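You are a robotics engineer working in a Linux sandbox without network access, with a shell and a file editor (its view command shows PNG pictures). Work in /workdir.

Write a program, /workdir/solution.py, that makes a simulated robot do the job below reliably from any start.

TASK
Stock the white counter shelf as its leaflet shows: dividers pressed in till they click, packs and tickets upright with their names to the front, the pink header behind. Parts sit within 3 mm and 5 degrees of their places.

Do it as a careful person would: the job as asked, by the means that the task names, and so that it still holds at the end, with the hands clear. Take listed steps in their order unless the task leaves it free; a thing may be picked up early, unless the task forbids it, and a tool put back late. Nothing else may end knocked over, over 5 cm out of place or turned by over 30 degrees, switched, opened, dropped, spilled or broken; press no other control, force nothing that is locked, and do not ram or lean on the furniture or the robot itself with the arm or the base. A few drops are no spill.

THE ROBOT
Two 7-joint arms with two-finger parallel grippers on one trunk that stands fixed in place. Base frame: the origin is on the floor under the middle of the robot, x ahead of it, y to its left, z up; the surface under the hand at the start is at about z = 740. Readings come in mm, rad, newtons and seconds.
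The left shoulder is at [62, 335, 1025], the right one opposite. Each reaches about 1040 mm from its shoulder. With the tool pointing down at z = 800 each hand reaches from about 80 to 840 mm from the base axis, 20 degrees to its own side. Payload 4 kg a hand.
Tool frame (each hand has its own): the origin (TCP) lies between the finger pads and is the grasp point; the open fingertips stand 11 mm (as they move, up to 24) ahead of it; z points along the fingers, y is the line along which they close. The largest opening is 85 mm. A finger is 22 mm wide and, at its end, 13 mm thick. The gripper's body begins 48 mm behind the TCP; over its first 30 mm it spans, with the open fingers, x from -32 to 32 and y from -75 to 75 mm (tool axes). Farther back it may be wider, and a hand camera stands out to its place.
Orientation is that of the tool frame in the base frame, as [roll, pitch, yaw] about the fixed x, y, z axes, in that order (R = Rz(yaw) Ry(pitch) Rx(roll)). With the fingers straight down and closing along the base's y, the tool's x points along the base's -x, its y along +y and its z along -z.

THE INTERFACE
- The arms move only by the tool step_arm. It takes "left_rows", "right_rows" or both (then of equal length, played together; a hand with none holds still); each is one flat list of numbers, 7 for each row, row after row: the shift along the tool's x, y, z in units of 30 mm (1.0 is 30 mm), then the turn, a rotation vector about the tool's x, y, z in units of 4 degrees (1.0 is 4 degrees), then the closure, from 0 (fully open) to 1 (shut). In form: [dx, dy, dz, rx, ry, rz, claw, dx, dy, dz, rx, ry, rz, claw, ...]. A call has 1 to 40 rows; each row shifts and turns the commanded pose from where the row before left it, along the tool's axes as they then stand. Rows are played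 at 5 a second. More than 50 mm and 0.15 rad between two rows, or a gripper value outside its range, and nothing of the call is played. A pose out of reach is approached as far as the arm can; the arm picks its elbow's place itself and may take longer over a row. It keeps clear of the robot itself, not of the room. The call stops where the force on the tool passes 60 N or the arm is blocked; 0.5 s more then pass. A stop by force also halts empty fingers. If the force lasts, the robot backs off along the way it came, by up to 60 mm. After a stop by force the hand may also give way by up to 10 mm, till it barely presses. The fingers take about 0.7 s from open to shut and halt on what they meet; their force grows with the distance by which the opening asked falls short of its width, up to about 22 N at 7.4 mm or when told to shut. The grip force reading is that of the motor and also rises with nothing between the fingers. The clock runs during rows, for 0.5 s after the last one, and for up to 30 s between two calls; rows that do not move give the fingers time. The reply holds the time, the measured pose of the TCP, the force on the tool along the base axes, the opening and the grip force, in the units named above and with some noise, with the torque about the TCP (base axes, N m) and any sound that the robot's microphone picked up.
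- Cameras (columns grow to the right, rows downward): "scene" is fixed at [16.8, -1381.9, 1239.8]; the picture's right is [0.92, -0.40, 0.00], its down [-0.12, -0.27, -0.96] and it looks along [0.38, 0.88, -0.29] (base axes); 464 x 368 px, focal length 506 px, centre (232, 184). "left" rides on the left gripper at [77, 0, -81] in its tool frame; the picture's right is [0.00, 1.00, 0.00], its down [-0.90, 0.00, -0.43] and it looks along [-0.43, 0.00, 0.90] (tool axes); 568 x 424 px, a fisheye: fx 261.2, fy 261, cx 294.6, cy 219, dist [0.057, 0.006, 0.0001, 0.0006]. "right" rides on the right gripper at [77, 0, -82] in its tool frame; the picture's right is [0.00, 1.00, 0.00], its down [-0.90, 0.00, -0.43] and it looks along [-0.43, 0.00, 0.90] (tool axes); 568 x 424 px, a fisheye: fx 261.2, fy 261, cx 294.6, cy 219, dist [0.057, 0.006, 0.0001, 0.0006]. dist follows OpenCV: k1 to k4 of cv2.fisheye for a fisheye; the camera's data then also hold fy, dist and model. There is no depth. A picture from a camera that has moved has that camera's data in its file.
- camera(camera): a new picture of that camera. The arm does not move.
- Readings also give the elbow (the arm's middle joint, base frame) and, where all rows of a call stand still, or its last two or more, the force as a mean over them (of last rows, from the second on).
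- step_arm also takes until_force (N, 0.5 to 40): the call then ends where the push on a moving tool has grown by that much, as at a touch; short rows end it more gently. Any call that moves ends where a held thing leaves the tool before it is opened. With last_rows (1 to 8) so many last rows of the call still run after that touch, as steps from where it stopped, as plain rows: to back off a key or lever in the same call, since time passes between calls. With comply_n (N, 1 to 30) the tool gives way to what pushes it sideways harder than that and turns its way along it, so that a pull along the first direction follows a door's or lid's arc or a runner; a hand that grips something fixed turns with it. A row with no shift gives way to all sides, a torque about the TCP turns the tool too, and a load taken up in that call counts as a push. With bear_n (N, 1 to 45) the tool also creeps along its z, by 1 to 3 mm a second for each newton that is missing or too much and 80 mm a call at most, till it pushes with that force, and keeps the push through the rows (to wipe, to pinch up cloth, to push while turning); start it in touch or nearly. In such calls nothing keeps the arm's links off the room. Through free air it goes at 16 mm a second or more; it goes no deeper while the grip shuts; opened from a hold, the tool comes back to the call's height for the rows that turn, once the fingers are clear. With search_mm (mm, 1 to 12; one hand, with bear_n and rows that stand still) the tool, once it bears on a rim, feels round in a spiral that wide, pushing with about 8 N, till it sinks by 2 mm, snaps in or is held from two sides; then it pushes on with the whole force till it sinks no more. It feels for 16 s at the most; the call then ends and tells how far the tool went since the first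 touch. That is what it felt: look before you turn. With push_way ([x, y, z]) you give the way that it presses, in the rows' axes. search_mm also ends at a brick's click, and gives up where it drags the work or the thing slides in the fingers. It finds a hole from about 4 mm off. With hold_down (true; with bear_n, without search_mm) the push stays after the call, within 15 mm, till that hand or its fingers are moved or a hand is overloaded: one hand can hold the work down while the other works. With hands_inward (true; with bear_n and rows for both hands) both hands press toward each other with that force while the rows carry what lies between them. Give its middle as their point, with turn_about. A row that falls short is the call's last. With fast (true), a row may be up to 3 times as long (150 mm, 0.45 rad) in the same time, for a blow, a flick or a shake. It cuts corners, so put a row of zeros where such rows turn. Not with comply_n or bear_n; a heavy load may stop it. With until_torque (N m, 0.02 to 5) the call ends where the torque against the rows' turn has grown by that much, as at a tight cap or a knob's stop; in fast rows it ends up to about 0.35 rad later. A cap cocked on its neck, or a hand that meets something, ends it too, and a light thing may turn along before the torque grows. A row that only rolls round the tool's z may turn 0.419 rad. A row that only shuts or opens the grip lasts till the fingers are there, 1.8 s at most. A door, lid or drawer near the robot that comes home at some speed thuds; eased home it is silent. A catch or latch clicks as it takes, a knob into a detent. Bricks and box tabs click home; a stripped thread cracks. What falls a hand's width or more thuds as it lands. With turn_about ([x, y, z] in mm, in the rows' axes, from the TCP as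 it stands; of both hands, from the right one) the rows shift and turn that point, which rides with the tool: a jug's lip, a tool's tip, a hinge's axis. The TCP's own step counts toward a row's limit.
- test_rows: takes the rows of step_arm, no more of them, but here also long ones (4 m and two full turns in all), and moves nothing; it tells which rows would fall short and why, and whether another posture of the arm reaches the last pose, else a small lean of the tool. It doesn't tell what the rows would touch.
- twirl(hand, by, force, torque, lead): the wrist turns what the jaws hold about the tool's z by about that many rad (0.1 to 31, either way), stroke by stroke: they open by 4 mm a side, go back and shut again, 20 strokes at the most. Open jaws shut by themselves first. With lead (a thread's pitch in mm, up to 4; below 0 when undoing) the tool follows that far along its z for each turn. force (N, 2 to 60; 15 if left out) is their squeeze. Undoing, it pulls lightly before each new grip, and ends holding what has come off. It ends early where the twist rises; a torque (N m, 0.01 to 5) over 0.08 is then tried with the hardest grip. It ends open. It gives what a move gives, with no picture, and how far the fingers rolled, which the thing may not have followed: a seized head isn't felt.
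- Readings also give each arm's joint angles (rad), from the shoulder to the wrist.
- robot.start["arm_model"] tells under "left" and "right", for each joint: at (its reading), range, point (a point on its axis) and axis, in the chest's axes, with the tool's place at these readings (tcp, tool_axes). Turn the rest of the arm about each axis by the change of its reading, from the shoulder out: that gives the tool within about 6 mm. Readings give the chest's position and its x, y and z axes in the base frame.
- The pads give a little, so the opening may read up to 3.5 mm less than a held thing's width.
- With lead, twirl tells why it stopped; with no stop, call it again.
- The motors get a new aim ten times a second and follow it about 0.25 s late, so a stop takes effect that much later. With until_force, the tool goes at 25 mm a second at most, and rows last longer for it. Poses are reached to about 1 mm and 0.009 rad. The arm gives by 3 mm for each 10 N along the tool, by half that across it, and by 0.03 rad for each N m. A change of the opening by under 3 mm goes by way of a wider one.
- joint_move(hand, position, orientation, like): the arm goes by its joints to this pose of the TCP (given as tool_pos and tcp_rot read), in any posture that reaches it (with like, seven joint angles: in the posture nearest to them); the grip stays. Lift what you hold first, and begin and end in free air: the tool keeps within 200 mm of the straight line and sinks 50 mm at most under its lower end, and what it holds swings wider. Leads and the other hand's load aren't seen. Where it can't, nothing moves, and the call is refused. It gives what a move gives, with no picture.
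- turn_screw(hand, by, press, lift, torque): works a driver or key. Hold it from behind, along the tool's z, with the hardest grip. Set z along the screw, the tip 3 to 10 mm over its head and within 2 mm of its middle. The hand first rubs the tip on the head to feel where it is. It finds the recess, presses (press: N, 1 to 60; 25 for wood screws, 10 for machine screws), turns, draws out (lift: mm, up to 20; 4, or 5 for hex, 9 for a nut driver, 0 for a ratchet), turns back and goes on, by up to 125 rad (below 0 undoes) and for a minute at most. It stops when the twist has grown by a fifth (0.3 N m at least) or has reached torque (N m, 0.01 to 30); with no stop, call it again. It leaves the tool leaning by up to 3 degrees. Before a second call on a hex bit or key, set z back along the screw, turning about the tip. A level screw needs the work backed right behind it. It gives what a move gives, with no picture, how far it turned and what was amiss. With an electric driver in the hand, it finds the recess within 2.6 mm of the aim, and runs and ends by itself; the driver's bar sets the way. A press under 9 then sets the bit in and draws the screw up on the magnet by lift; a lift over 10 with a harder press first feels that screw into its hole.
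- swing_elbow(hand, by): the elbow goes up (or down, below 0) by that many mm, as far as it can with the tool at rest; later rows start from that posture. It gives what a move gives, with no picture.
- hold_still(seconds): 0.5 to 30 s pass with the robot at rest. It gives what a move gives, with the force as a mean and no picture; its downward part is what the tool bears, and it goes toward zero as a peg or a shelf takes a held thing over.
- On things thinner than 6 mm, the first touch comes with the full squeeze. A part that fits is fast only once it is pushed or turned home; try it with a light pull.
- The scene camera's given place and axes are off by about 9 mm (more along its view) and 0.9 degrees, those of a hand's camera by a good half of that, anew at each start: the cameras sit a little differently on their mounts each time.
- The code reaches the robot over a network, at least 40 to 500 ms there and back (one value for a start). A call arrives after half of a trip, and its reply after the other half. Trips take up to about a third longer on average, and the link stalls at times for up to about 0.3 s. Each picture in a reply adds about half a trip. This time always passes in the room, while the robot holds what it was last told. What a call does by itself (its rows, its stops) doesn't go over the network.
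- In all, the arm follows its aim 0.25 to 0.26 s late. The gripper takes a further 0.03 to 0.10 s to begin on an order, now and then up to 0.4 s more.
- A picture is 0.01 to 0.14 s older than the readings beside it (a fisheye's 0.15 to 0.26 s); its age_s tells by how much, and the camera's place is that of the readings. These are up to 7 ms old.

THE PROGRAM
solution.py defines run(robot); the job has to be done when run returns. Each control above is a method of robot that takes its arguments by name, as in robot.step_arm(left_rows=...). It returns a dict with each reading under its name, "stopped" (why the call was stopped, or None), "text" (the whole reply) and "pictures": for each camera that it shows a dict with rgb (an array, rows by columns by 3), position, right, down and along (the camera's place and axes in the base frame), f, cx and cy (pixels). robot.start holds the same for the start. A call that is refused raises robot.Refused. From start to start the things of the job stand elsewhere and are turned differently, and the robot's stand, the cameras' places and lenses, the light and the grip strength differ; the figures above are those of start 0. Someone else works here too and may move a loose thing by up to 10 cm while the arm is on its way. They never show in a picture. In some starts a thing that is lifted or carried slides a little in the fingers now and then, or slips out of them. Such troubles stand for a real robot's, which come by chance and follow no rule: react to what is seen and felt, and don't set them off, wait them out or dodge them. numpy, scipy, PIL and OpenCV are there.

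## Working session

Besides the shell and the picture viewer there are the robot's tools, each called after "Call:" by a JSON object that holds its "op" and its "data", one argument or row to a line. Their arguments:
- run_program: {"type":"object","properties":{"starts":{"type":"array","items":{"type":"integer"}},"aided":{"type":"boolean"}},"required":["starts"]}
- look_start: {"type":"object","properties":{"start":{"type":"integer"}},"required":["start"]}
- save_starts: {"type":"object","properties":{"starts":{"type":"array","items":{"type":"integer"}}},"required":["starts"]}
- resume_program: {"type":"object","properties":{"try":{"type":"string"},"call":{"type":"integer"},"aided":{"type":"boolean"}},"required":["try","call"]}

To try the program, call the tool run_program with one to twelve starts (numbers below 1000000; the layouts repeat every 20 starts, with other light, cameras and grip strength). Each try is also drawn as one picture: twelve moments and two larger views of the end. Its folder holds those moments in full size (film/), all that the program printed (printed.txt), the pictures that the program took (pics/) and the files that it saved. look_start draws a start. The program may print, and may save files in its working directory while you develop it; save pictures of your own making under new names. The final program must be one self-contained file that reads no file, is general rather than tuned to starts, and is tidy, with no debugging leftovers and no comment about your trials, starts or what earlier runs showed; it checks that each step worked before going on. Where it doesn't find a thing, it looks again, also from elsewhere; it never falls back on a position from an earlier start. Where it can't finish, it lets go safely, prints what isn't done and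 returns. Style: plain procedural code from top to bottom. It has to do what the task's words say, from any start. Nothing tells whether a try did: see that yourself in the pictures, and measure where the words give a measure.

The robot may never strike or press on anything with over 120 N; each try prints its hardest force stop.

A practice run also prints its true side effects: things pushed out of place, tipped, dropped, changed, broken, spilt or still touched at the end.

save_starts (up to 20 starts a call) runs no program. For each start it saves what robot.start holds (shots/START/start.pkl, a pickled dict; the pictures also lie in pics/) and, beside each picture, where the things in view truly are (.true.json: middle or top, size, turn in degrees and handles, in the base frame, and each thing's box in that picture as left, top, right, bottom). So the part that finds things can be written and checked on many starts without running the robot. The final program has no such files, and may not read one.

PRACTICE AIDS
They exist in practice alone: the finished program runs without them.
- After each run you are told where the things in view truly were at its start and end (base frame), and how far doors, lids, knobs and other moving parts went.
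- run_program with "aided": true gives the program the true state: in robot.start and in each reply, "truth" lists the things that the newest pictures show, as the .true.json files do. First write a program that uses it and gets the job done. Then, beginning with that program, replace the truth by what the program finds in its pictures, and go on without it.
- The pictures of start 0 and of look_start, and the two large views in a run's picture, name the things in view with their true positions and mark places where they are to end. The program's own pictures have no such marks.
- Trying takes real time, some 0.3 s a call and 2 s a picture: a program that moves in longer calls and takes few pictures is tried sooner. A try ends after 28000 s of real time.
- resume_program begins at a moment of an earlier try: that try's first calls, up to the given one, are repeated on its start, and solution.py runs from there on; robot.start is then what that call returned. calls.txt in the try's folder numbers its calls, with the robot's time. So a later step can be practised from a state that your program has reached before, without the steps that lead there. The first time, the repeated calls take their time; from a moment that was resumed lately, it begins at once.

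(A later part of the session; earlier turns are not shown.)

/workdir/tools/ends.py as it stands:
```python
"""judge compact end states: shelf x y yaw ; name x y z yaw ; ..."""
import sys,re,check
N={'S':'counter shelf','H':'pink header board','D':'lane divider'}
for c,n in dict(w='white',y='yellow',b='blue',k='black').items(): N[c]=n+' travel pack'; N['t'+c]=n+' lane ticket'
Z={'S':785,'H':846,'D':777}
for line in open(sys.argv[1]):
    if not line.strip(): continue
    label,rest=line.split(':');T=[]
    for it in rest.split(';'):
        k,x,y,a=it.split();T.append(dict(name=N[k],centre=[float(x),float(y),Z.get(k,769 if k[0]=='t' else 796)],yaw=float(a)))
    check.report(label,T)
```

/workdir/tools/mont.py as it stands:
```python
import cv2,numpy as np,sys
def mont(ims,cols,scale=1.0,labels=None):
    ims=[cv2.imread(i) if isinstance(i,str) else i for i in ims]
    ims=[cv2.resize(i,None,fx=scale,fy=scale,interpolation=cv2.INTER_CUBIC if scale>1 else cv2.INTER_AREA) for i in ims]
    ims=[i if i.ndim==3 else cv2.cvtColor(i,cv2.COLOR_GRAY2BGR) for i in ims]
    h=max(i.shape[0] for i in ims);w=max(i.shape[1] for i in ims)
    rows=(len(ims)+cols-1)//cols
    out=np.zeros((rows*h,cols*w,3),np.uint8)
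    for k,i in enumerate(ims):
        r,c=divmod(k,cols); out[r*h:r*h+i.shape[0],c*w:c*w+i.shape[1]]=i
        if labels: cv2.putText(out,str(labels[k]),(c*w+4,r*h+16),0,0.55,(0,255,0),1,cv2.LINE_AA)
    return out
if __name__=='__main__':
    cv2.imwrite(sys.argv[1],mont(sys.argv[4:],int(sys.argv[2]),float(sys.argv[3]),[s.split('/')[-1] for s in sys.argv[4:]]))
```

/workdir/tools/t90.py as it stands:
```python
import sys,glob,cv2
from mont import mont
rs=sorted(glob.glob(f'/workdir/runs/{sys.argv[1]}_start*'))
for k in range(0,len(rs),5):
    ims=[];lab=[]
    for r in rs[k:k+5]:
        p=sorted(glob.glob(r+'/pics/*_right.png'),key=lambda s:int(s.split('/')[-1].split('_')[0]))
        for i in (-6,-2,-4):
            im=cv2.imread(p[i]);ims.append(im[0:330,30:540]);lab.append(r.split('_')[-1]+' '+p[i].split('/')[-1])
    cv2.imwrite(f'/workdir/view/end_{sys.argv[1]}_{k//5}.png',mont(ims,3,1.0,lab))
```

View /workdir/view/end_033_0.png

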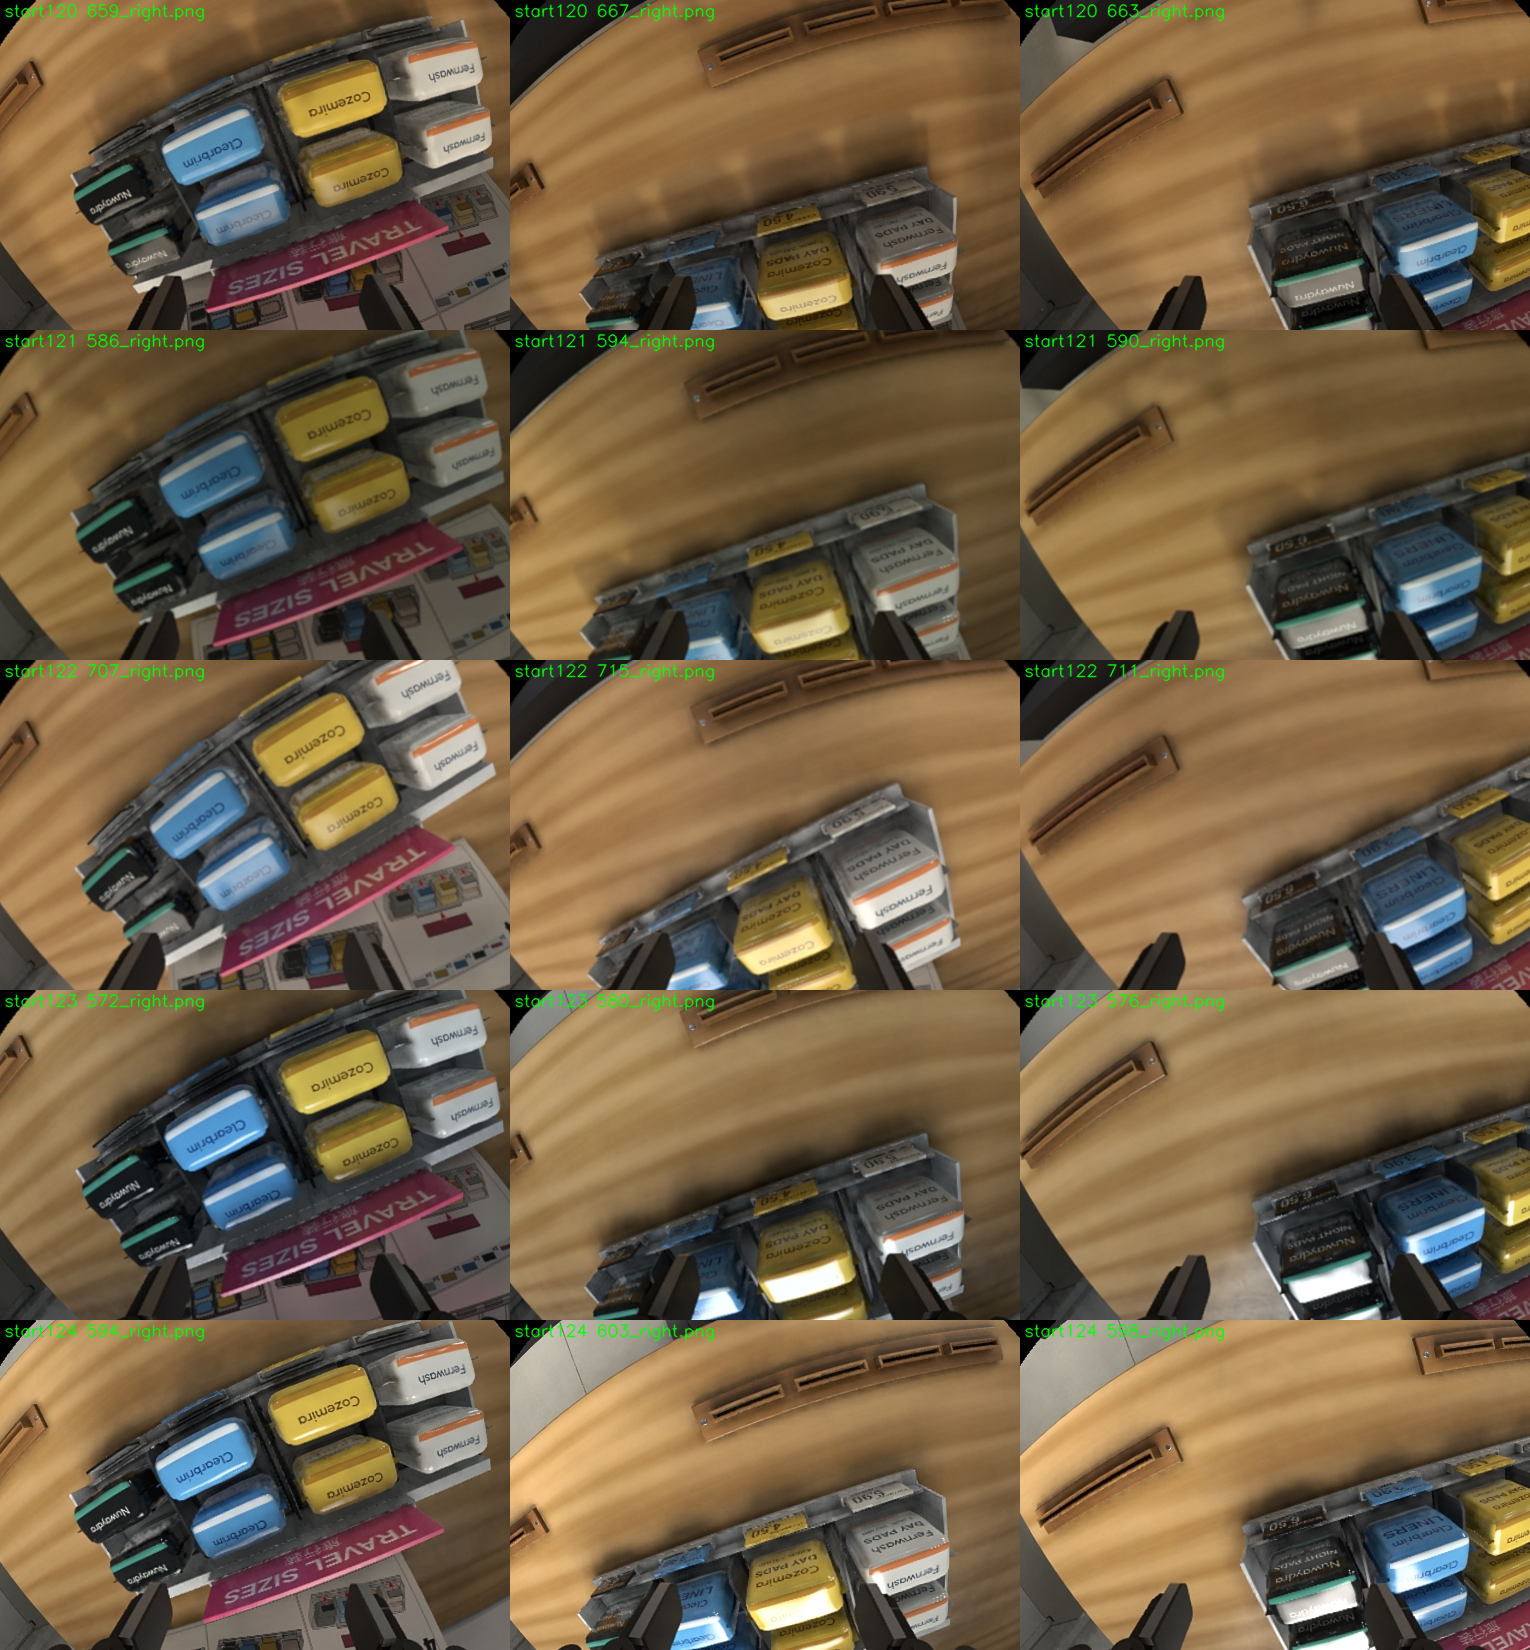

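View /workdir/view/end_033_1.png

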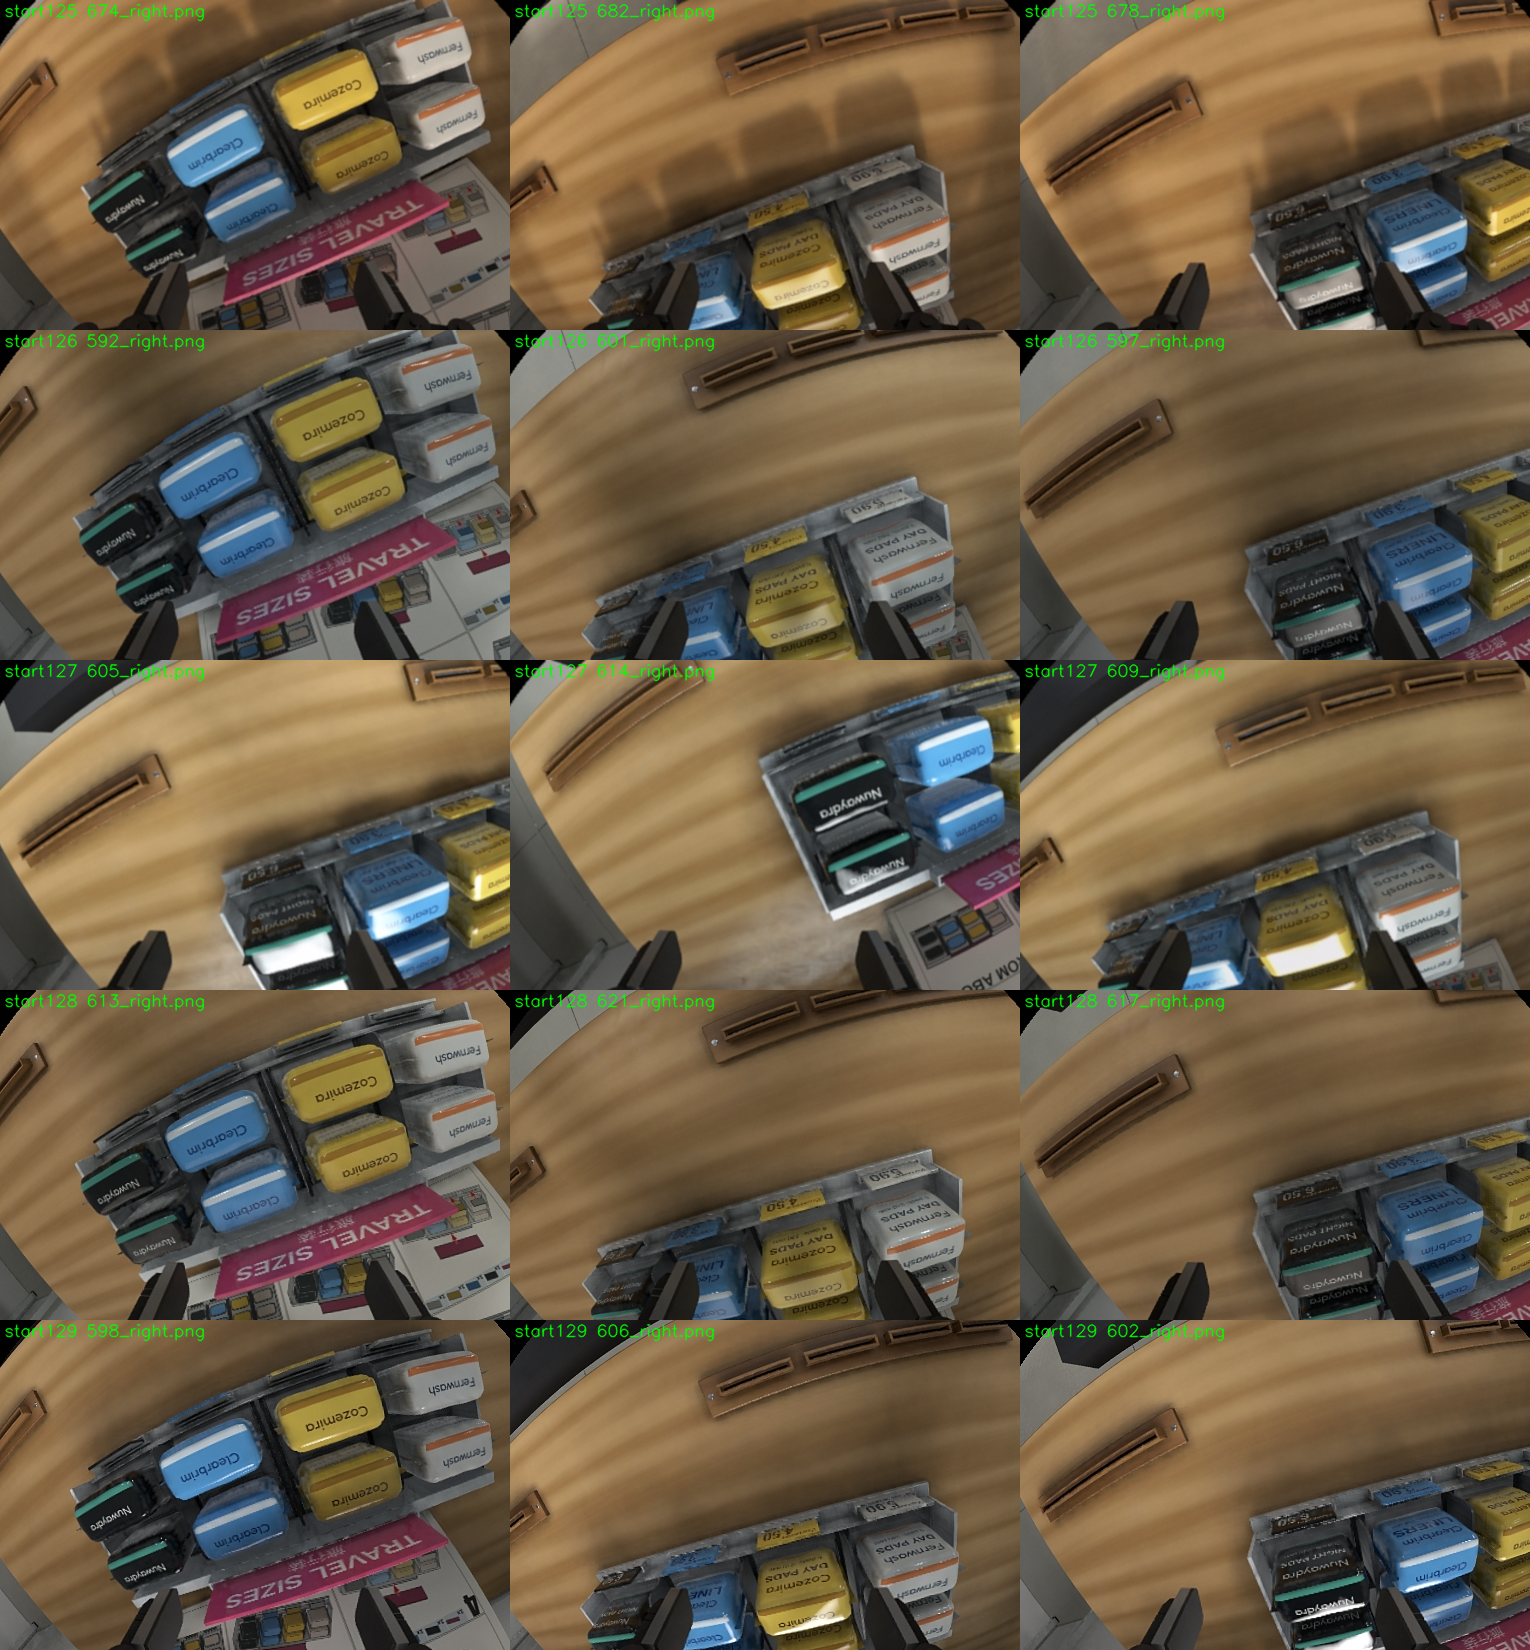

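Call:
{"op": "run_program", "data": {
  "starts": [130,131,132,133,134,135,136,137,138,139]
}}

```text
start 130: the program ran to its end; ended at 1294 s after 467 calls; force stops 0; side effects: none; picture: runs/034_start130/film.png
truly, at the start (base frame, mm): counter shelf middle [494.0, -96.0, 785.0], turned -88.0 degrees; white travel pack middle [548.0, 296.0, 776.0], turned 4.0 degrees; white travel pack middle [452.0, -362.0, 776.0], turned -98.0 degrees; white lane ticket middle [287.0, 48.0, 766.0], turned -90.0 degrees; yellow travel pack middle [514.0, -493.0, 776.0], turned -123.0 degrees; yellow travel pack middle [454.0, 169.0, 776.0], turned -76.0 degrees; yellow lane ticket middle [287.0, 198.0, 766.0], turned -90.0 degrees; blue travel pack middle [372.0, -454.0, 776.0], turned -80.0 degrees; blue travel pack middle [556.0, 166.0, 776.0], turned -116.0 degrees; blue lane ticket middle [287.0, -27.0, 766.0], turned -90.0 degrees; black travel pack middle [384.0, 296.0, 776.0], turned 25.0 degrees; black travel pack middle [543.0, -369.0, 776.0], turned -33.0 degrees; black lane ticket middle [287.0, 123.0, 766.0], turned -90.0 degrees; pink header board middle [292.0, -425.0, 779.0], turned -90.0 degrees; lane divider middle [291.0, -132.0, 766.0], turned -90.0 degrees; lane divider middle [292.0, -212.0, 766.0], turned -86.0 degrees
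truly, at the end (base frame, mm): counter shelf middle [494.0, -96.0, 785.0], turned -88.0 degrees; white travel pack middle [460.0, 47.0, 796.0], turned -88.0 degrees; white travel pack middle [520.0, 49.0, 796.0], turned -88.0 degrees; white lane ticket middle [416.0, 45.0, 769.0], turned -87.0 degrees; yellow travel pack middle [465.0, -49.0, 796.0], turned -87.0 degrees; yellow travel pack middle [523.0, -47.0, 796.0], turned -87.0 degrees; yellow lane ticket middle [420.0, -51.0, 769.0], turned -87.0 degrees; blue travel pack middle [527.0, -143.0, 796.0], turned -88.0 degrees; blue travel pack middle [469.0, -145.0, 796.0], turned -87.0 degrees; blue lane ticket middle [424.0, -147.0, 769.0], turned -87.0 degrees; black travel pack middle [472.0, -242.0, 796.0], turned -88.0 degrees; black travel pack middle [532.0, -239.0, 796.0], turned -88.0 degrees; black lane ticket middle [428.0, -243.0, 769.0], turned -88.0 degrees; pink header board middle [564.0, -93.0, 846.0], turned -88.0 degrees; lane divider middle [501.0, -192.0, 777.0], turned -87.0 degrees; lane divider middle [496.0, -96.0, 777.0], turned -88.0 degrees
The shelf is stocked.

start 131: the program ran to its end; ended at 1542 s after 576 calls; force stops 0; side effects: none; picture: runs/034_start131/film.png
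truly, at the start (base frame, mm): counter shelf middle [506.0, -199.0, 785.0], turned -90.0 degrees; white travel pack middle [615.0, 172.0, 776.0], turned -58.0 degrees; white travel pack middle [386.0, -471.0, 776.0], turned -70.0 degrees; white lane ticket middle [287.0, -52.0, 766.0], turned -90.0 degrees; yellow travel pack middle [642.0, -522.0, 776.0], turned -133.0 degrees; yellow travel pack middle [377.0, 22.0, 776.0], turned -80.0 degrees; yellow lane ticket middle [287.0, 98.0, 766.0], turned -90.0 degrees; blue travel pack middle [499.0, -581.0, 776.0], turned -86.0 degrees; blue travel pack middle [509.0, 109.0, 776.0], turned 136.0 degrees; blue lane ticket middle [287.0, -127.0, 766.0], turned -90.0 degrees; black travel pack middle [406.0, 169.0, 776.0], turned 86.0 degrees; black travel pack middle [530.0, -483.0, 776.0], turned -166.0 degrees; black lane ticket middle [287.0, 23.0, 766.0], turned -90.0 degrees; pink header board middle [292.0, -525.0, 779.0], turned -90.0 degrees; lane divider middle [342.0, -206.0, 766.0], turned -76.0 degrees; lane divider middle [286.0, -287.0, 766.0], turned -70.0 degrees
truly, at the end (base frame, mm): counter shelf middle [507.0, -199.0, 785.0], turned -90.0 degrees; white travel pack middle [478.0, -56.0, 796.0], turned -90.0 degrees; white travel pack middle [536.0, -55.0, 796.0], turned -90.0 degrees; white lane ticket middle [433.0, -56.0, 769.0], turned -90.0 degrees; yellow travel pack middle [481.0, -152.0, 796.0], turned -89.0 degrees; yellow travel pack middle [536.0, -151.0, 796.0], turned -90.0 degrees; yellow lane ticket middle [434.0, -152.0, 769.0], turned -90.0 degrees; blue travel pack middle [539.0, -246.0, 796.0], turned -89.0 degrees; blue travel pack middle [479.0, -248.0, 796.0], turned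 -90.0 degrees; blue lane ticket middle [435.0, -248.0, 769.0], turned -90.0 degrees; black travel pack middle [479.0, -344.0, 796.0], turned -89.0 degrees; black travel pack middle [537.0, -342.0, 796.0], turned -90.0 degrees; black lane ticket middle [435.0, -343.0, 769.0], turned -89.0 degrees; pink header board middle [577.0, -198.0, 846.0], turned -90.0 degrees; lane divider middle [509.0, -295.0, 777.0], turned -90.0 degrees; lane divider middle [509.0, -199.0, 777.0], turned -90.0 degrees
truly, parts that move: pink tray right inner wall turns from 90 (shut) to 0 (open) degrees: 0 at the start, 0 to 0 on the way, 0 at the end; pink tray right outer wall turns from 90 (shut) to 0 (open) degrees: 0 at the start, 0 to 0 on the way, 0 at the end
The shelf is stocked.

start 132: the program ran to its end; ended at 1529 s after 591 calls; force stops 0; side effects: none; picture: runs/034_start132/film.png
truly, at the start (base frame, mm): counter shelf middle [595.0, -205.0, 785.0], turned -90.0 degrees; white travel pack middle [746.0, 161.0, 776.0], turned -63.0 degrees; white travel pack middle [482.0, -479.0, 776.0], turned -95.0 degrees; white lane ticket middle [387.0, -52.0, 766.0], turned -90.0 degrees; yellow travel pack middle [631.0, -625.0, 776.0], turned 108.0 degrees; yellow travel pack middle [523.0, 68.0, 776.0], turned -34.0 degrees; yellow lane ticket middle [387.0, 98.0, 766.0], turned -90.0 degrees; blue travel pack middle [539.0, -598.0, 776.0], turned -85.0 degrees; blue travel pack middle [666.0, 105.0, 776.0], turned -94.0 degrees; blue lane ticket middle [387.0, -127.0, 766.0], turned -90.0 degrees; black travel pack middle [541.0, 185.0, 776.0], turned 89.0 degrees; black travel pack middle [649.0, -474.0, 776.0], turned 153.0 degrees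; black lane ticket middle [387.0, 23.0, 766.0], turned -90.0 degrees; pink header board middle [392.0, -525.0, 779.0], turned -90.0 degrees; lane divider middle [408.0, -254.0, 766.0], turned -79.0 degrees; lane divider middle [419.0, -313.0, 766.0], turned -96.0 degrees
truly, at the end (base frame, mm): counter shelf middle [595.0, -205.0, 785.0], turned -90.0 degrees; white travel pack middle [567.0, -61.0, 796.0], turned -90.0 degrees; white travel pack middle [626.0, -60.0, 796.0], turned -90.0 degrees; white lane ticket middle [522.0, -61.0, 769.0], turned -90.0 degrees; yellow travel pack middle [568.0, -158.0, 796.0], turned -90.0 degrees; yellow travel pack middle [626.0, -156.0, 796.0], turned -90.0 degrees; yellow lane ticket middle [523.0, -157.0, 769.0], turned -90.0 degrees; blue travel pack middle [625.0, -254.0, 796.0], turned -90.0 degrees; blue travel pack middle [567.0, -252.0, 796.0], turned -90.0 degrees; blue lane ticket middle [523.0, -253.0, 769.0], turned -90.0 degrees; black travel pack middle [567.0, -350.0, 796.0], turned -90.0 degrees; black travel pack middle [626.0, -350.0, 796.0], turned -90.0 degrees; black lane ticket middle [522.0, -348.0, 769.0], turned -90.0 degrees; pink header board middle [665.0, -204.0, 846.0], turned -90.0 degrees; lane divider middle [597.0, -301.0, 777.0], turned -90.0 degrees; lane divider middle [597.0, -205.0, 777.0], turned -90.0 degrees
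The shelf is stocked.

start 133: the program ran to its end; ended at 1812 s after 611 calls; force stops 0; side effects: none; picture: runs/034_start133/film.png
truly, at the start (base frame, mm): counter shelf middle [519.0, -164.0, 785.0], turned -93.0 degrees; white travel pack middle [487.0, 229.0, 776.0], turned 176.0 degrees; white travel pack middle [407.0, -430.0, 776.0], turned -37.0 degrees; white lane ticket middle [287.0, -2.0, 766.0], turned -90.0 degrees; yellow travel pack middle [549.0, -523.0, 776.0], turned 3.0 degrees; yellow travel pack middle [383.0, 137.0, 776.0], turned -92.0 degrees; yellow lane ticket middle [287.0, 148.0, 766.0], turned -90.0 degrees; blue travel pack middle [434.0, -541.0, 776.0], turned -111.0 degrees; blue travel pack middle [526.0, 127.0, 776.0], turned -66.0 degrees; blue lane ticket middle [287.0, -77.0, 766.0], turned -90.0 degrees; black travel pack middle [367.0, 251.0, 776.0], turned 72.0 degrees; black travel pack middle [502.0, -429.0, 776.0], turned -89.0 degrees; black lane ticket middle [287.0, 73.0, 766.0], turned -90.0 degrees; pink header board middle [292.0, -475.0, 779.0], turned -90.0 degrees; lane divider middle [293.0, -157.0, 766.0], turned -86.0 degrees; lane divider middle [339.0, -232.0, 766.0], turned -78.0 degrees
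truly, at the end (base frame, mm): counter shelf middle [519.0, -163.0, 785.0], turned -93.0 degrees; white travel pack middle [499.0, -17.0, 796.0], turned -93.0 degrees; white travel pack middle [558.0, -22.0, 796.0], turned -93.0 degrees; white lane ticket middle [455.0, -16.0, 769.0], turned -93.0 degrees; yellow travel pack middle [493.0, -113.0, 796.0], turned -93.0 degrees; yellow travel pack middle [552.0, -118.0, 796.0], turned -93.0 degrees; yellow lane ticket middle [449.0, -111.0, 769.0], turned -93.0 degrees; blue travel pack middle [546.0, -213.0, 796.0], turned -93.0 degrees; blue travel pack middle [488.0, -210.0, 796.0], turned -93.0 degrees; blue lane ticket middle [444.0, -208.0, 769.0], turned -93.0 degrees; black travel pack middle [483.0, -307.0, 796.0], turned -93.0 degrees; black travel pack middle [540.0, -309.0, 796.0], turned -93.0 degrees; black lane ticket middle [438.0, -303.0, 769.0], turned -93.0 degrees; pink header board middle [589.0, -167.0, 846.0], turned -93.0 degrees; lane divider middle [521.0, -164.0, 777.0], turned -93.0 degrees; lane divider middle [515.0, -259.0, 777.0], turned -93.0 degrees
Trying again: the part slipped out of the fingers.
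Trying again: the part slipped out of the fingers.
Trying again: the part slipped out of the fingers.
The shelf is stocked.

start 134: the program ran to its end; ended at 1495 s after 553 calls; force stops 0; side effects: none; picture: runs/034_start134/film.png
truly, at the start (base frame, mm): counter shelf middle [624.0, -102.0, 785.0], turned -90.0 degrees; white travel pack middle [760.0, 237.0, 776.0], turned -87.0 degrees; white travel pack middle [488.0, -345.0, 776.0], turned -107.0 degrees; white lane ticket middle [387.0, 48.0, 766.0], turned -90.0 degrees; yellow travel pack middle [712.0, -376.0, 776.0], turned 55.0 degrees; yellow travel pack middle [465.0, 132.0, 776.0], turned -77.0 degrees; yellow lane ticket middle [387.0, 198.0, 766.0], turned -90.0 degrees; blue travel pack middle [512.0, -477.0, 776.0], turned -8.0 degrees; blue travel pack middle [586.0, 195.0, 776.0], turned -124.0 degrees; blue lane ticket middle [387.0, -27.0, 766.0], turned -90.0 degrees; black travel pack middle [481.0, 298.0, 776.0], turned 87.0 degrees; black travel pack middle [620.0, -375.0, 776.0], turned 90.0 degrees; black lane ticket middle [387.0, 123.0, 766.0], turned -90.0 degrees; pink header board middle [392.0, -425.0, 779.0], turned -90.0 degrees; lane divider middle [420.0, -157.0, 766.0], turned -87.0 degrees; lane divider middle [450.0, -95.0, 766.0], turned -74.0 degrees
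truly, at the end (base frame, mm): counter shelf middle [623.0, -102.0, 785.0], turned -90.0 degrees; white travel pack middle [596.0, 41.0, 796.0], turned -90.0 degrees; white travel pack middle [654.0, 42.0, 796.0], turned -90.0 degrees; white lane ticket middle [551.0, 42.0, 769.0], turned -90.0 degrees; yellow travel pack middle [596.0, -53.0, 796.0], turned -90.0 degrees; yellow travel pack middle [655.0, -54.0, 796.0], turned -90.0 degrees; yellow lane ticket middle [551.0, -54.0, 769.0], turned -90.0 degrees; blue travel pack middle [656.0, -149.0, 796.0], turned -90.0 degrees; blue travel pack middle [597.0, -151.0, 796.0], turned -90.0 degrees; blue lane ticket middle [551.0, -150.0, 769.0], turned -90.0 degrees; black travel pack middle [597.0, -247.0, 796.0], turned -90.0 degrees; black travel pack middle [655.0, -246.0, 796.0], turned -90.0 degrees; black lane ticket middle [551.0, -246.0, 769.0], turned -90.0 degrees; pink header board middle [694.0, -102.0, 846.0], turned -90.0 degrees; lane divider middle [626.0, -198.0, 777.0], turned -90.0 degrees; lane divider middle [625.0, -102.0, 777.0], turned -90.0 degrees
The shelf is stocked.

start 135: the program ran to its end; ended at 1456 s after 510 calls; force stops 0; side effects: none; picture: runs/034_start135/film.png
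truly, at the start (base frame, mm): counter shelf middle [489.0, -112.0, 785.0], turned -97.0 degrees; white travel pack middle [455.0, 324.0, 776.0], turned -55.0 degrees; white travel pack middle [411.0, -380.0, 776.0], turned -111.0 degrees; white lane ticket middle [287.0, 47.0, 766.0], turned -90.0 degrees; yellow travel pack middle [644.0, -423.0, 776.0], turned 72.0 degrees; yellow travel pack middle [408.0, 179.0, 776.0], turned -121.0 degrees; yellow lane ticket middle [287.0, 198.0, 766.0], turned -90.0 degrees; blue travel pack middle [528.0, -481.0, 776.0], turned -80.0 degrees; blue travel pack middle [545.0, 170.0, 776.0], turned 83.0 degrees; blue lane ticket middle [287.0, -27.0, 766.0], turned -90.0 degrees; black travel pack middle [370.0, 288.0, 776.0], turned 82.0 degrees; black travel pack middle [507.0, -375.0, 776.0], turned -82.0 degrees; black lane ticket middle [287.0, 123.0, 766.0], turned -90.0 degrees; pink header board middle [292.0, -425.0, 779.0], turned -90.0 degrees; lane divider middle [303.0, -111.0, 766.0], turned -96.0 degrees; lane divider middle [284.0, -173.0, 766.0], turned -95.0 degrees
truly, at the end (base frame, mm): counter shelf middle [489.0, -112.0, 785.0], turned -97.0 degrees; white travel pack middle [479.0, 33.0, 796.0], turned -97.0 degrees; white travel pack middle [537.0, 27.0, 796.0], turned -96.0 degrees; white lane ticket middle [435.0, 39.0, 769.0], turned -97.0 degrees; yellow travel pack middle [467.0, -61.0, 796.0], turned -97.0 degrees; yellow travel pack middle [525.0, -68.0, 796.0], turned -97.0 degrees; yellow lane ticket middle [423.0, -56.0, 769.0], turned -96.0 degrees; blue travel pack middle [514.0, -164.0, 796.0], turned -97.0 degrees; blue travel pack middle [455.0, -156.0, 796.0], turned -97.0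 degrees; blue lane ticket middle [411.0, -151.0, 769.0], turned -97.0 degrees; black travel pack middle [444.0, -252.0, 796.0], turned -97.0 degrees; black travel pack middle [502.0, -259.0, 796.0], turned -97.0 degrees; black lane ticket middle [401.0, -246.0, 769.0], turned -97.0 degrees; pink header board middle [559.0, -120.0, 846.0], turned -97.0 degrees; lane divider middle [491.0, -112.0, 777.0], turned -97.0 degrees; lane divider middle [480.0, -208.0, 777.0], turned -97.0 degrees
The shelf is stocked.

start 136: the program ran to its end; ended at 1643 s after 617 calls; force stops 0; side effects: none; picture: runs/034_start136/film.png
truly, at the start (base frame, mm): counter shelf middle [495.0, -55.0, 785.0], turned -90.0 degrees; white travel pack middle [608.0, 247.0, 776.0], turned -93.0 degrees; white travel pack middle [380.0, -312.0, 776.0], turned -85.0 degrees; white lane ticket middle [287.0, 98.0, 766.0], turned -90.0 degrees; yellow travel pack middle [561.0, -462.0, 776.0], turned 78.0 degrees; yellow travel pack middle [402.0, 225.0, 776.0], turned 117.0 degrees; yellow lane ticket middle [287.0, 248.0, 766.0], turned -90.0 degrees; blue travel pack middle [422.0, -426.0, 776.0], turned -93.0 degrees; blue travel pack middle [510.0, 250.0, 776.0], turned -82.0 degrees; blue lane ticket middle [287.0, 23.0, 766.0], turned -90.0 degrees; black travel pack middle [373.0, 356.0, 776.0], turned 69.0 degrees; black travel pack middle [652.0, -341.0, 776.0], turned -94.0 degrees; black lane ticket middle [287.0, 173.0, 766.0], turned -90.0 degrees; pink header board middle [292.0, -375.0, 779.0], turned -90.0 degrees; lane divider middle [317.0, -69.0, 766.0], turned -102.0 degrees; lane divider middle [292.0, -137.0, 766.0], turned -81.0 degrees
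truly, at the end (base frame, mm): counter shelf middle [495.0, -55.0, 785.0], turned -90.0 degrees; white travel pack middle [467.0, 89.0, 796.0], turned -90.0 degrees; white travel pack middle [525.0, 89.0, 796.0], turned -90.0 degrees; white lane ticket middle [422.0, 89.0, 769.0], turned -90.0 degrees; yellow travel pack middle [468.0, -7.0, 796.0], turned -90.0 degrees; yellow travel pack middle [526.0, -8.0, 796.0], turned -90.0 degrees; yellow lane ticket middle [422.0, -7.0, 769.0], turned -90.0 degrees; blue travel pack middle [525.0, -103.0, 796.0], turned -90.0 degrees; blue travel pack middle [467.0, -102.0, 796.0], turned -90.0 degrees; blue lane ticket middle [422.0, -103.0, 769.0], turned -90.0 degrees; black travel pack middle [467.0, -201.0, 796.0], turned -90.0 degrees; black travel pack middle [526.0, -198.0, 796.0], turned -90.0 degrees; black lane ticket middle [422.0, -199.0, 769.0], turned -90.0 degrees; pink header board middle [565.0, -55.0, 846.0], turned -90.0 degrees; lane divider middle [497.0, -151.0, 777.0], turned -90.0 degrees; lane divider middle [497.0, -55.0, 777.0], turned -90.0 degrees
Trying again: the black pack is not where it was.
The shelf is stocked.

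start 137: the program ran to its end; ended at 1643 s after 606 calls; force stops 0; side effects: none; picture: runs/034_start137/film.png
truly, at the start (base frame, mm): counter shelf middle [568.0, -106.0, 785.0], turned -93.0 degrees; white travel pack middle [703.0, 263.0, 776.0], turned -110.0 degrees; white travel pack middle [437.0, -378.0, 776.0], turned -122.0 degrees; white lane ticket middle [337.0, 48.0, 766.0], turned -90.0 degrees; yellow travel pack middle [681.0, -480.0, 776.0], turned 80.0 degrees; yellow travel pack middle [427.0, 153.0, 776.0], turned -101.0 degrees; yellow lane ticket middle [337.0, 198.0, 766.0], turned -90.0 degrees; blue travel pack middle [518.0, -497.0, 776.0], turned -52.0 degrees; blue travel pack middle [584.0, 198.0, 776.0], turned -117.0 degrees; blue lane ticket middle [337.0, -27.0, 766.0], turned -90.0 degrees; black travel pack middle [438.0, 275.0, 776.0], turned 109.0 degrees; black travel pack middle [584.0, -362.0, 776.0], turned 6.0 degrees; black lane ticket middle [337.0, 123.0, 766.0], turned -90.0 degrees; pink header board middle [342.0, -425.0, 779.0], turned -90.0 degrees; lane divider middle [360.0, -108.0, 766.0], turned -105.0 degrees; lane divider middle [343.0, -188.0, 766.0], turned -99.0 degrees
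truly, at the end (base frame, mm): counter shelf middle [568.0, -106.0, 785.0], turned -93.0 degrees; white travel pack middle [547.0, 39.0, 796.0], turned -93.0 degrees; white travel pack middle [604.0, 37.0, 796.0], turned -93.0 degrees; white lane ticket middle [502.0, 42.0, 769.0], turned -93.0 degrees; yellow travel pack middle [542.0, -56.0, 796.0], turned -93.0 degrees; yellow travel pack middle [599.0, -60.0, 796.0], turned -93.0 degrees; yellow lane ticket middle [498.0, -55.0, 769.0], turned -93.0 degrees; blue travel pack middle [595.0, -156.0, 796.0], turned -93.0 degrees; blue travel pack middle [537.0, -152.0, 796.0], turned -93.0 degrees; blue lane ticket middle [493.0, -150.0, 769.0], turned -93.0 degrees; black travel pack middle [534.0, -249.0, 796.0], turned -94.0 degrees; black travel pack middle [590.0, -252.0, 796.0], turned -93.0 degrees; black lane ticket middle [488.0, -246.0, 769.0], turned -93.0 degrees; pink header board middle [637.0, -110.0, 846.0], turned -93.0 degrees; lane divider middle [565.0, -202.0, 777.0], turned -93.0 degrees; lane divider middle [570.0, -106.0, 777.0], turned -93.0 degrees
Trying again: the part slipped out of the fingers.
Trying again: the white pack is not where it was.
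Trying again: the part slipped out of the fingers.
The shelf is stocked.

start 138: the program ran to its end; ended at 1454 s after 557 calls; force stops 0; side effects: none; picture: runs/034_start138/film.png
truly, at the start (base frame, mm): counter shelf middle [513.0, -107.0, 785.0], turned -90.0 degrees; white travel pack middle [503.0, 298.0, 776.0], turned -56.0 degrees; white travel pack middle [411.0, -387.0, 776.0], turned -87.0 degrees; white lane ticket middle [287.0, 47.0, 766.0], turned -90.0 degrees; yellow travel pack middle [585.0, -503.0, 776.0], turned -161.0 degrees; yellow travel pack middle [384.0, 150.0, 776.0], turned 141.0 degrees; yellow lane ticket middle [287.0, 198.0, 766.0], turned -90.0 degrees; blue travel pack middle [479.0, -500.0, 776.0], turned -89.0 degrees; blue travel pack middle [503.0, 158.0, 776.0], turned -101.0 degrees; blue lane ticket middle [287.0, -27.0, 766.0], turned -90.0 degrees; black travel pack middle [361.0, 272.0, 776.0], turned 83.0 degrees; black travel pack middle [603.0, -399.0, 776.0], turned -71.0 degrees; black lane ticket middle [287.0, 123.0, 766.0], turned -90.0 degrees; pink header board middle [292.0, -425.0, 779.0], turned -90.0 degrees; lane divider middle [311.0, -131.0, 766.0], turned -52.0 degrees; lane divider middle [286.0, -207.0, 766.0], turned -94.0 degrees
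truly, at the end (base frame, mm): counter shelf middle [513.0, -107.0, 785.0], turned -90.0 degrees; white travel pack middle [485.0, 36.0, 796.0], turned -90.0 degrees; white travel pack middle [543.0, 38.0, 796.0], turned -90.0 degrees; white lane ticket middle [440.0, 36.0, 769.0], turned -90.0 degrees; yellow travel pack middle [486.0, -60.0, 796.0], turned -90.0 degrees; yellow travel pack middle [543.0, -60.0, 796.0], turned -90.0 degrees; yellow lane ticket middle [441.0, -59.0, 769.0], turned -89.0 degrees; blue travel pack middle [545.0, -155.0, 796.0], turned -90.0 degrees; blue travel pack middle [486.0, -156.0, 796.0], turned -90.0 degrees; blue lane ticket middle [441.0, -155.0, 769.0], turned -90.0 degrees; black travel pack middle [487.0, -251.0, 796.0], turned -90.0 degrees; black travel pack middle [546.0, -251.0, 796.0], turned -89.0 degrees; black lane ticket middle [441.0, -252.0, 769.0], turned -90.0 degrees; pink header board middle [583.0, -107.0, 846.0], turned -90.0 degrees; lane divider middle [516.0, -203.0, 777.0], turned -89.0 degrees; lane divider middle [515.0, -107.0, 777.0], turned -90.0 degrees
Trying again: the part slipped out of the fingers.
Trying again: the part slipped out of the fingers.
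The shelf is stocked.

start 139: the program ran to its end; ended at 1717 s after 594 calls; force stops 0; side effects: none; picture: runs/034_start139/film.png
truly, at the start (base frame, mm): counter shelf middle [483.0, -199.0, 785.0], turned -86.0 degrees; white travel pack middle [644.0, 148.0, 776.0], turned 57.0 degrees; white travel pack middle [374.0, -466.0, 776.0], turned -78.0 degrees; white lane ticket middle [287.0, -52.0, 766.0], turned -90.0 degrees; yellow travel pack middle [517.0, -599.0, 776.0], turned 78.0 degrees; yellow travel pack middle [428.0, 85.0, 776.0], turned -100.0 degrees; yellow lane ticket middle [287.0, 98.0, 766.0], turned -90.0 degrees; blue travel pack middle [424.0, -603.0, 776.0], turned -61.0 degrees; blue travel pack middle [551.0, 72.0, 776.0], turned -88.0 degrees; blue lane ticket middle [287.0, -127.0, 766.0], turned -90.0 degrees; black travel pack middle [428.0, 227.0, 776.0], turned 165.0 degrees; black travel pack middle [519.0, -471.0, 776.0], turned -99.0 degrees; black lane ticket middle [287.0, 23.0, 766.0], turned -90.0 degrees; pink header board middle [292.0, -525.0, 779.0], turned -90.0 degrees; lane divider middle [303.0, -260.0, 766.0], turned -88.0 degrees; lane divider middle [307.0, -316.0, 766.0], turned -91.0 degrees
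truly, at the end (base frame, mm): counter shelf middle [483.0, -199.0, 785.0], turned -86.0 degrees; white travel pack middle [444.0, -56.0, 796.0], turned -85.0 degrees; white travel pack middle [502.0, -53.0, 796.0], turned -86.0 degrees; white lane ticket middle [400.0, -60.0, 769.0], turned -86.0 degrees; yellow travel pack middle [453.0, -153.0, 796.0], turned -85.0 degrees; yellow travel pack middle [509.0, -150.0, 796.0], turned -86.0 degrees; yellow lane ticket middle [407.0, -156.0, 769.0], turned -86.0 degrees; blue travel pack middle [518.0, -244.0, 796.0], turned -86.0 degrees; blue travel pack middle [460.0, -249.0, 796.0], turned -86.0 degrees; blue lane ticket middle [414.0, -252.0, 769.0], turned -85.0 degrees; black travel pack middle [466.0, -345.0, 796.0], turned -86.0 degrees; black travel pack middle [524.0, -339.0, 796.0], turned -86.0 degrees; black lane ticket middle [421.0, -347.0, 769.0], turned -86.0 degrees; pink header board middle [553.0, -194.0, 846.0], turned -85.0 degrees; lane divider middle [492.0, -294.0, 777.0], turned -86.0 degrees; lane divider middle [485.0, -199.0, 777.0], turned -86.0 degrees
The shelf is stocked.
```

```bash
cd /workdir/tools; cat > /tmp/e034.txt <<'E'
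130: S 494 -96 -88; w 460 47 -88; w 520 49 -88; tw 416 45 -87; y 465 -49 -87; y 523 -47 -87; ty 420 -51 -87; b 527 -143 -88; b 469 -145 -87; tb 424 -147 -87; k 472 -242 -88; k 532 -239 -88; tk 428 -243 -88; H 564 -93 -88; D 501 -192 -87; D 496 -96 -88
131: S 507 -199 -90; w 478 -56 -90; w 536 -55 -90; tw 433 -56 -90; y 481 -152 -89; y 536 -151 -90; ty 434 -152 -90; b 539 -246 -89; b 479 -248 -90; tb 435 -248 -90; k 479 -344 -89; k 537 -342 -90; tk 435 -343 -89; H 577 -198 -90; D 509 -295 -90; D 509 -199 -90
132: S 595 -205 -90; w 567 -61 -90; w 626 -60 -90; tw 522 -61 -90; y 568 -158 -90; y 626 -156 -90; ty 523 -157 -90; b 625 -254 -90; b 567 -252 -90; tb 523 -253 -90; k 567 -350 -90; k 626 -350 -90; tk 522 -348 -90; H 665 -204 -90; D 597 -301 -90; D 597 -205 -90
133: S 519 -163 -93; w 499 -17 -93; w 558 -22 -93; tw 455 -16 -93; y 493 -113 -93; y 552 -118 -93; ty 449 -111 -93; b 546 -213 -93; b 488 -210 -93; tb 444 -208 -93; k 483 -307 -93; k 540 -309 -93; tk 438 -303 -93; H 589 -167 -93; D 521 -164 -93; D 515 -259 -93
134: S 623 -102 -90; w 596 41 -90; w 654 42 -90; tw 551 42 -90; y 596 -53 -90; y 655 -54 -90; ty 551 -54 -90; b 656 -149 -90; b 597 -151 -90; tb 551 -150 -90; k 597 -247 -90; k 655 -246 -90; tk 551 -246 -90; H 694 -102 -90; D 626 -198 -90; D 625 -102 -90
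135: S 489 -112 -97; w 479 33 -97; w 537 27 -96; tw 435 39 -97; y 467 -61 -97; y 525 -68 -97; ty 423 -56 -96; b 514 -164 -97; b 455 -156 -97; tb 411 -151 -97; k 444 -252 -97; k 502 -259 -97; tk 401 -246 -97; H 559 -120 -97; D 491 -112 -97; D 480 -208 -97
136: S 495 -55 -90; w 467 89 -90; w 525 89 -90; tw 422 89 -90; y 468 -7 -90; y 526 -8 -90; ty 422 -7 -90; b 525 -103 -90; b 467 -102 -90; tb 422 -103 -90; k 467 -201 -90; k 526 -198 -90; tk 422 -199 -90; H 565 -55 -90; D 497 -151 -90; D 497 -55 -90
137: S 568 -106 -93; w 547 39 -93; w 604 37 -93; tw 502 42 -93; y 542 -56 -93; y 599 -60 -93; ty 498 -55 -93; b 595 -156 -93; b 537 -152 -93; tb 493 -150 -93; k 534 -249 -94; k 590 -252 -93; tk 488 -246 -93; H 637 -110 -93; D 565 -202 -93; D 570 -106 -93
138: S 513 -107 -90; w 485 36 -90; w 543 38 -90; tw 440 36 -90; y 486 -60 -90; y 543 -60 -90; ty 441 -59 -89; b 545 -155 -90; b 486 -156 -90; tb 441 -155 -90; k 487 -251 -90; k 546 -251 -89; tk 441 -252 -90; H 583 -107 -90; D 516 -203 -89; D 515 -107 -90
139: S 483 -199 -86; w 444 -56 -85; w 502 -53 -86; tw 400 -60 -86; y 453 -153 -85; y 509 -150 -86; ty 407 -156 -86; b 518 -244 -86; b 460 -249 -86; tb 414 -252 -85; k 466 -345 -86; k 524 -339 -86; tk 421 -347 -86; H 553 -194 -85; D 492 -294 -86; D 485 -199 -86
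E
OMP_NUM_THREADS=1 python ends.py /tmp/e034.txt; python t90.py 034; cd ..; for r in runs/033_start12* runs/034_start13*; do cmp -s solution.py $r/solution.py || echo DIFFERS $r; done; grep -c slipped runs/03[34]_start*/printed.txt | grep -v ':0'; grep -h -v -e slipped -e stocked runs/03[34]_start*/printed.txt; grep -n -E 'truth|open\(|pickle|note\(' solution.py
```

```text
130 16 things; worst 1.8 mm (black travel pack), 0.6 deg (white lane ticket) 
131 16 things; worst 2.0 mm (black travel pack), 0.7 deg (yellow travel pack) 
132 16 things; worst 1.5 mm (blue travel pack), 0.0 deg (counter shelf) 
133 16 things; worst 2.0 mm (yellow travel pack), 0.3 deg (pink header board) 
134 16 things; worst 1.6 mm (blue travel pack), 0.1 deg (pink header board) 
135 16 things; worst 1.9 mm (blue travel pack), 0.8 deg (white travel pack) 
136 16 things; worst 2.2 mm (black travel pack), 0.0 deg (counter shelf) 
137 16 things; worst 2.3 mm (yellow travel pack), 1.1 deg (black travel pack) 
138 16 things; worst 1.5 mm (yellow travel pack), 0.7 deg (yellow lane ticket) 
139 16 things; worst 2.1 mm (white travel pack), 0.9 deg (white travel pack) 
runs/033_start120/printed.txt:3
runs/033_start122/printed.txt:1
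runs/033_start125/printed.txt:1
runs/034_start133/printed.txt:3
runs/034_start137/printed.txt:2
runs/034_start138/printed.txt:2
Trying again: the blue pack is not where it was.
Trying again: the black pack is not where it was.
Trying again: the white pack is not where it was.
```

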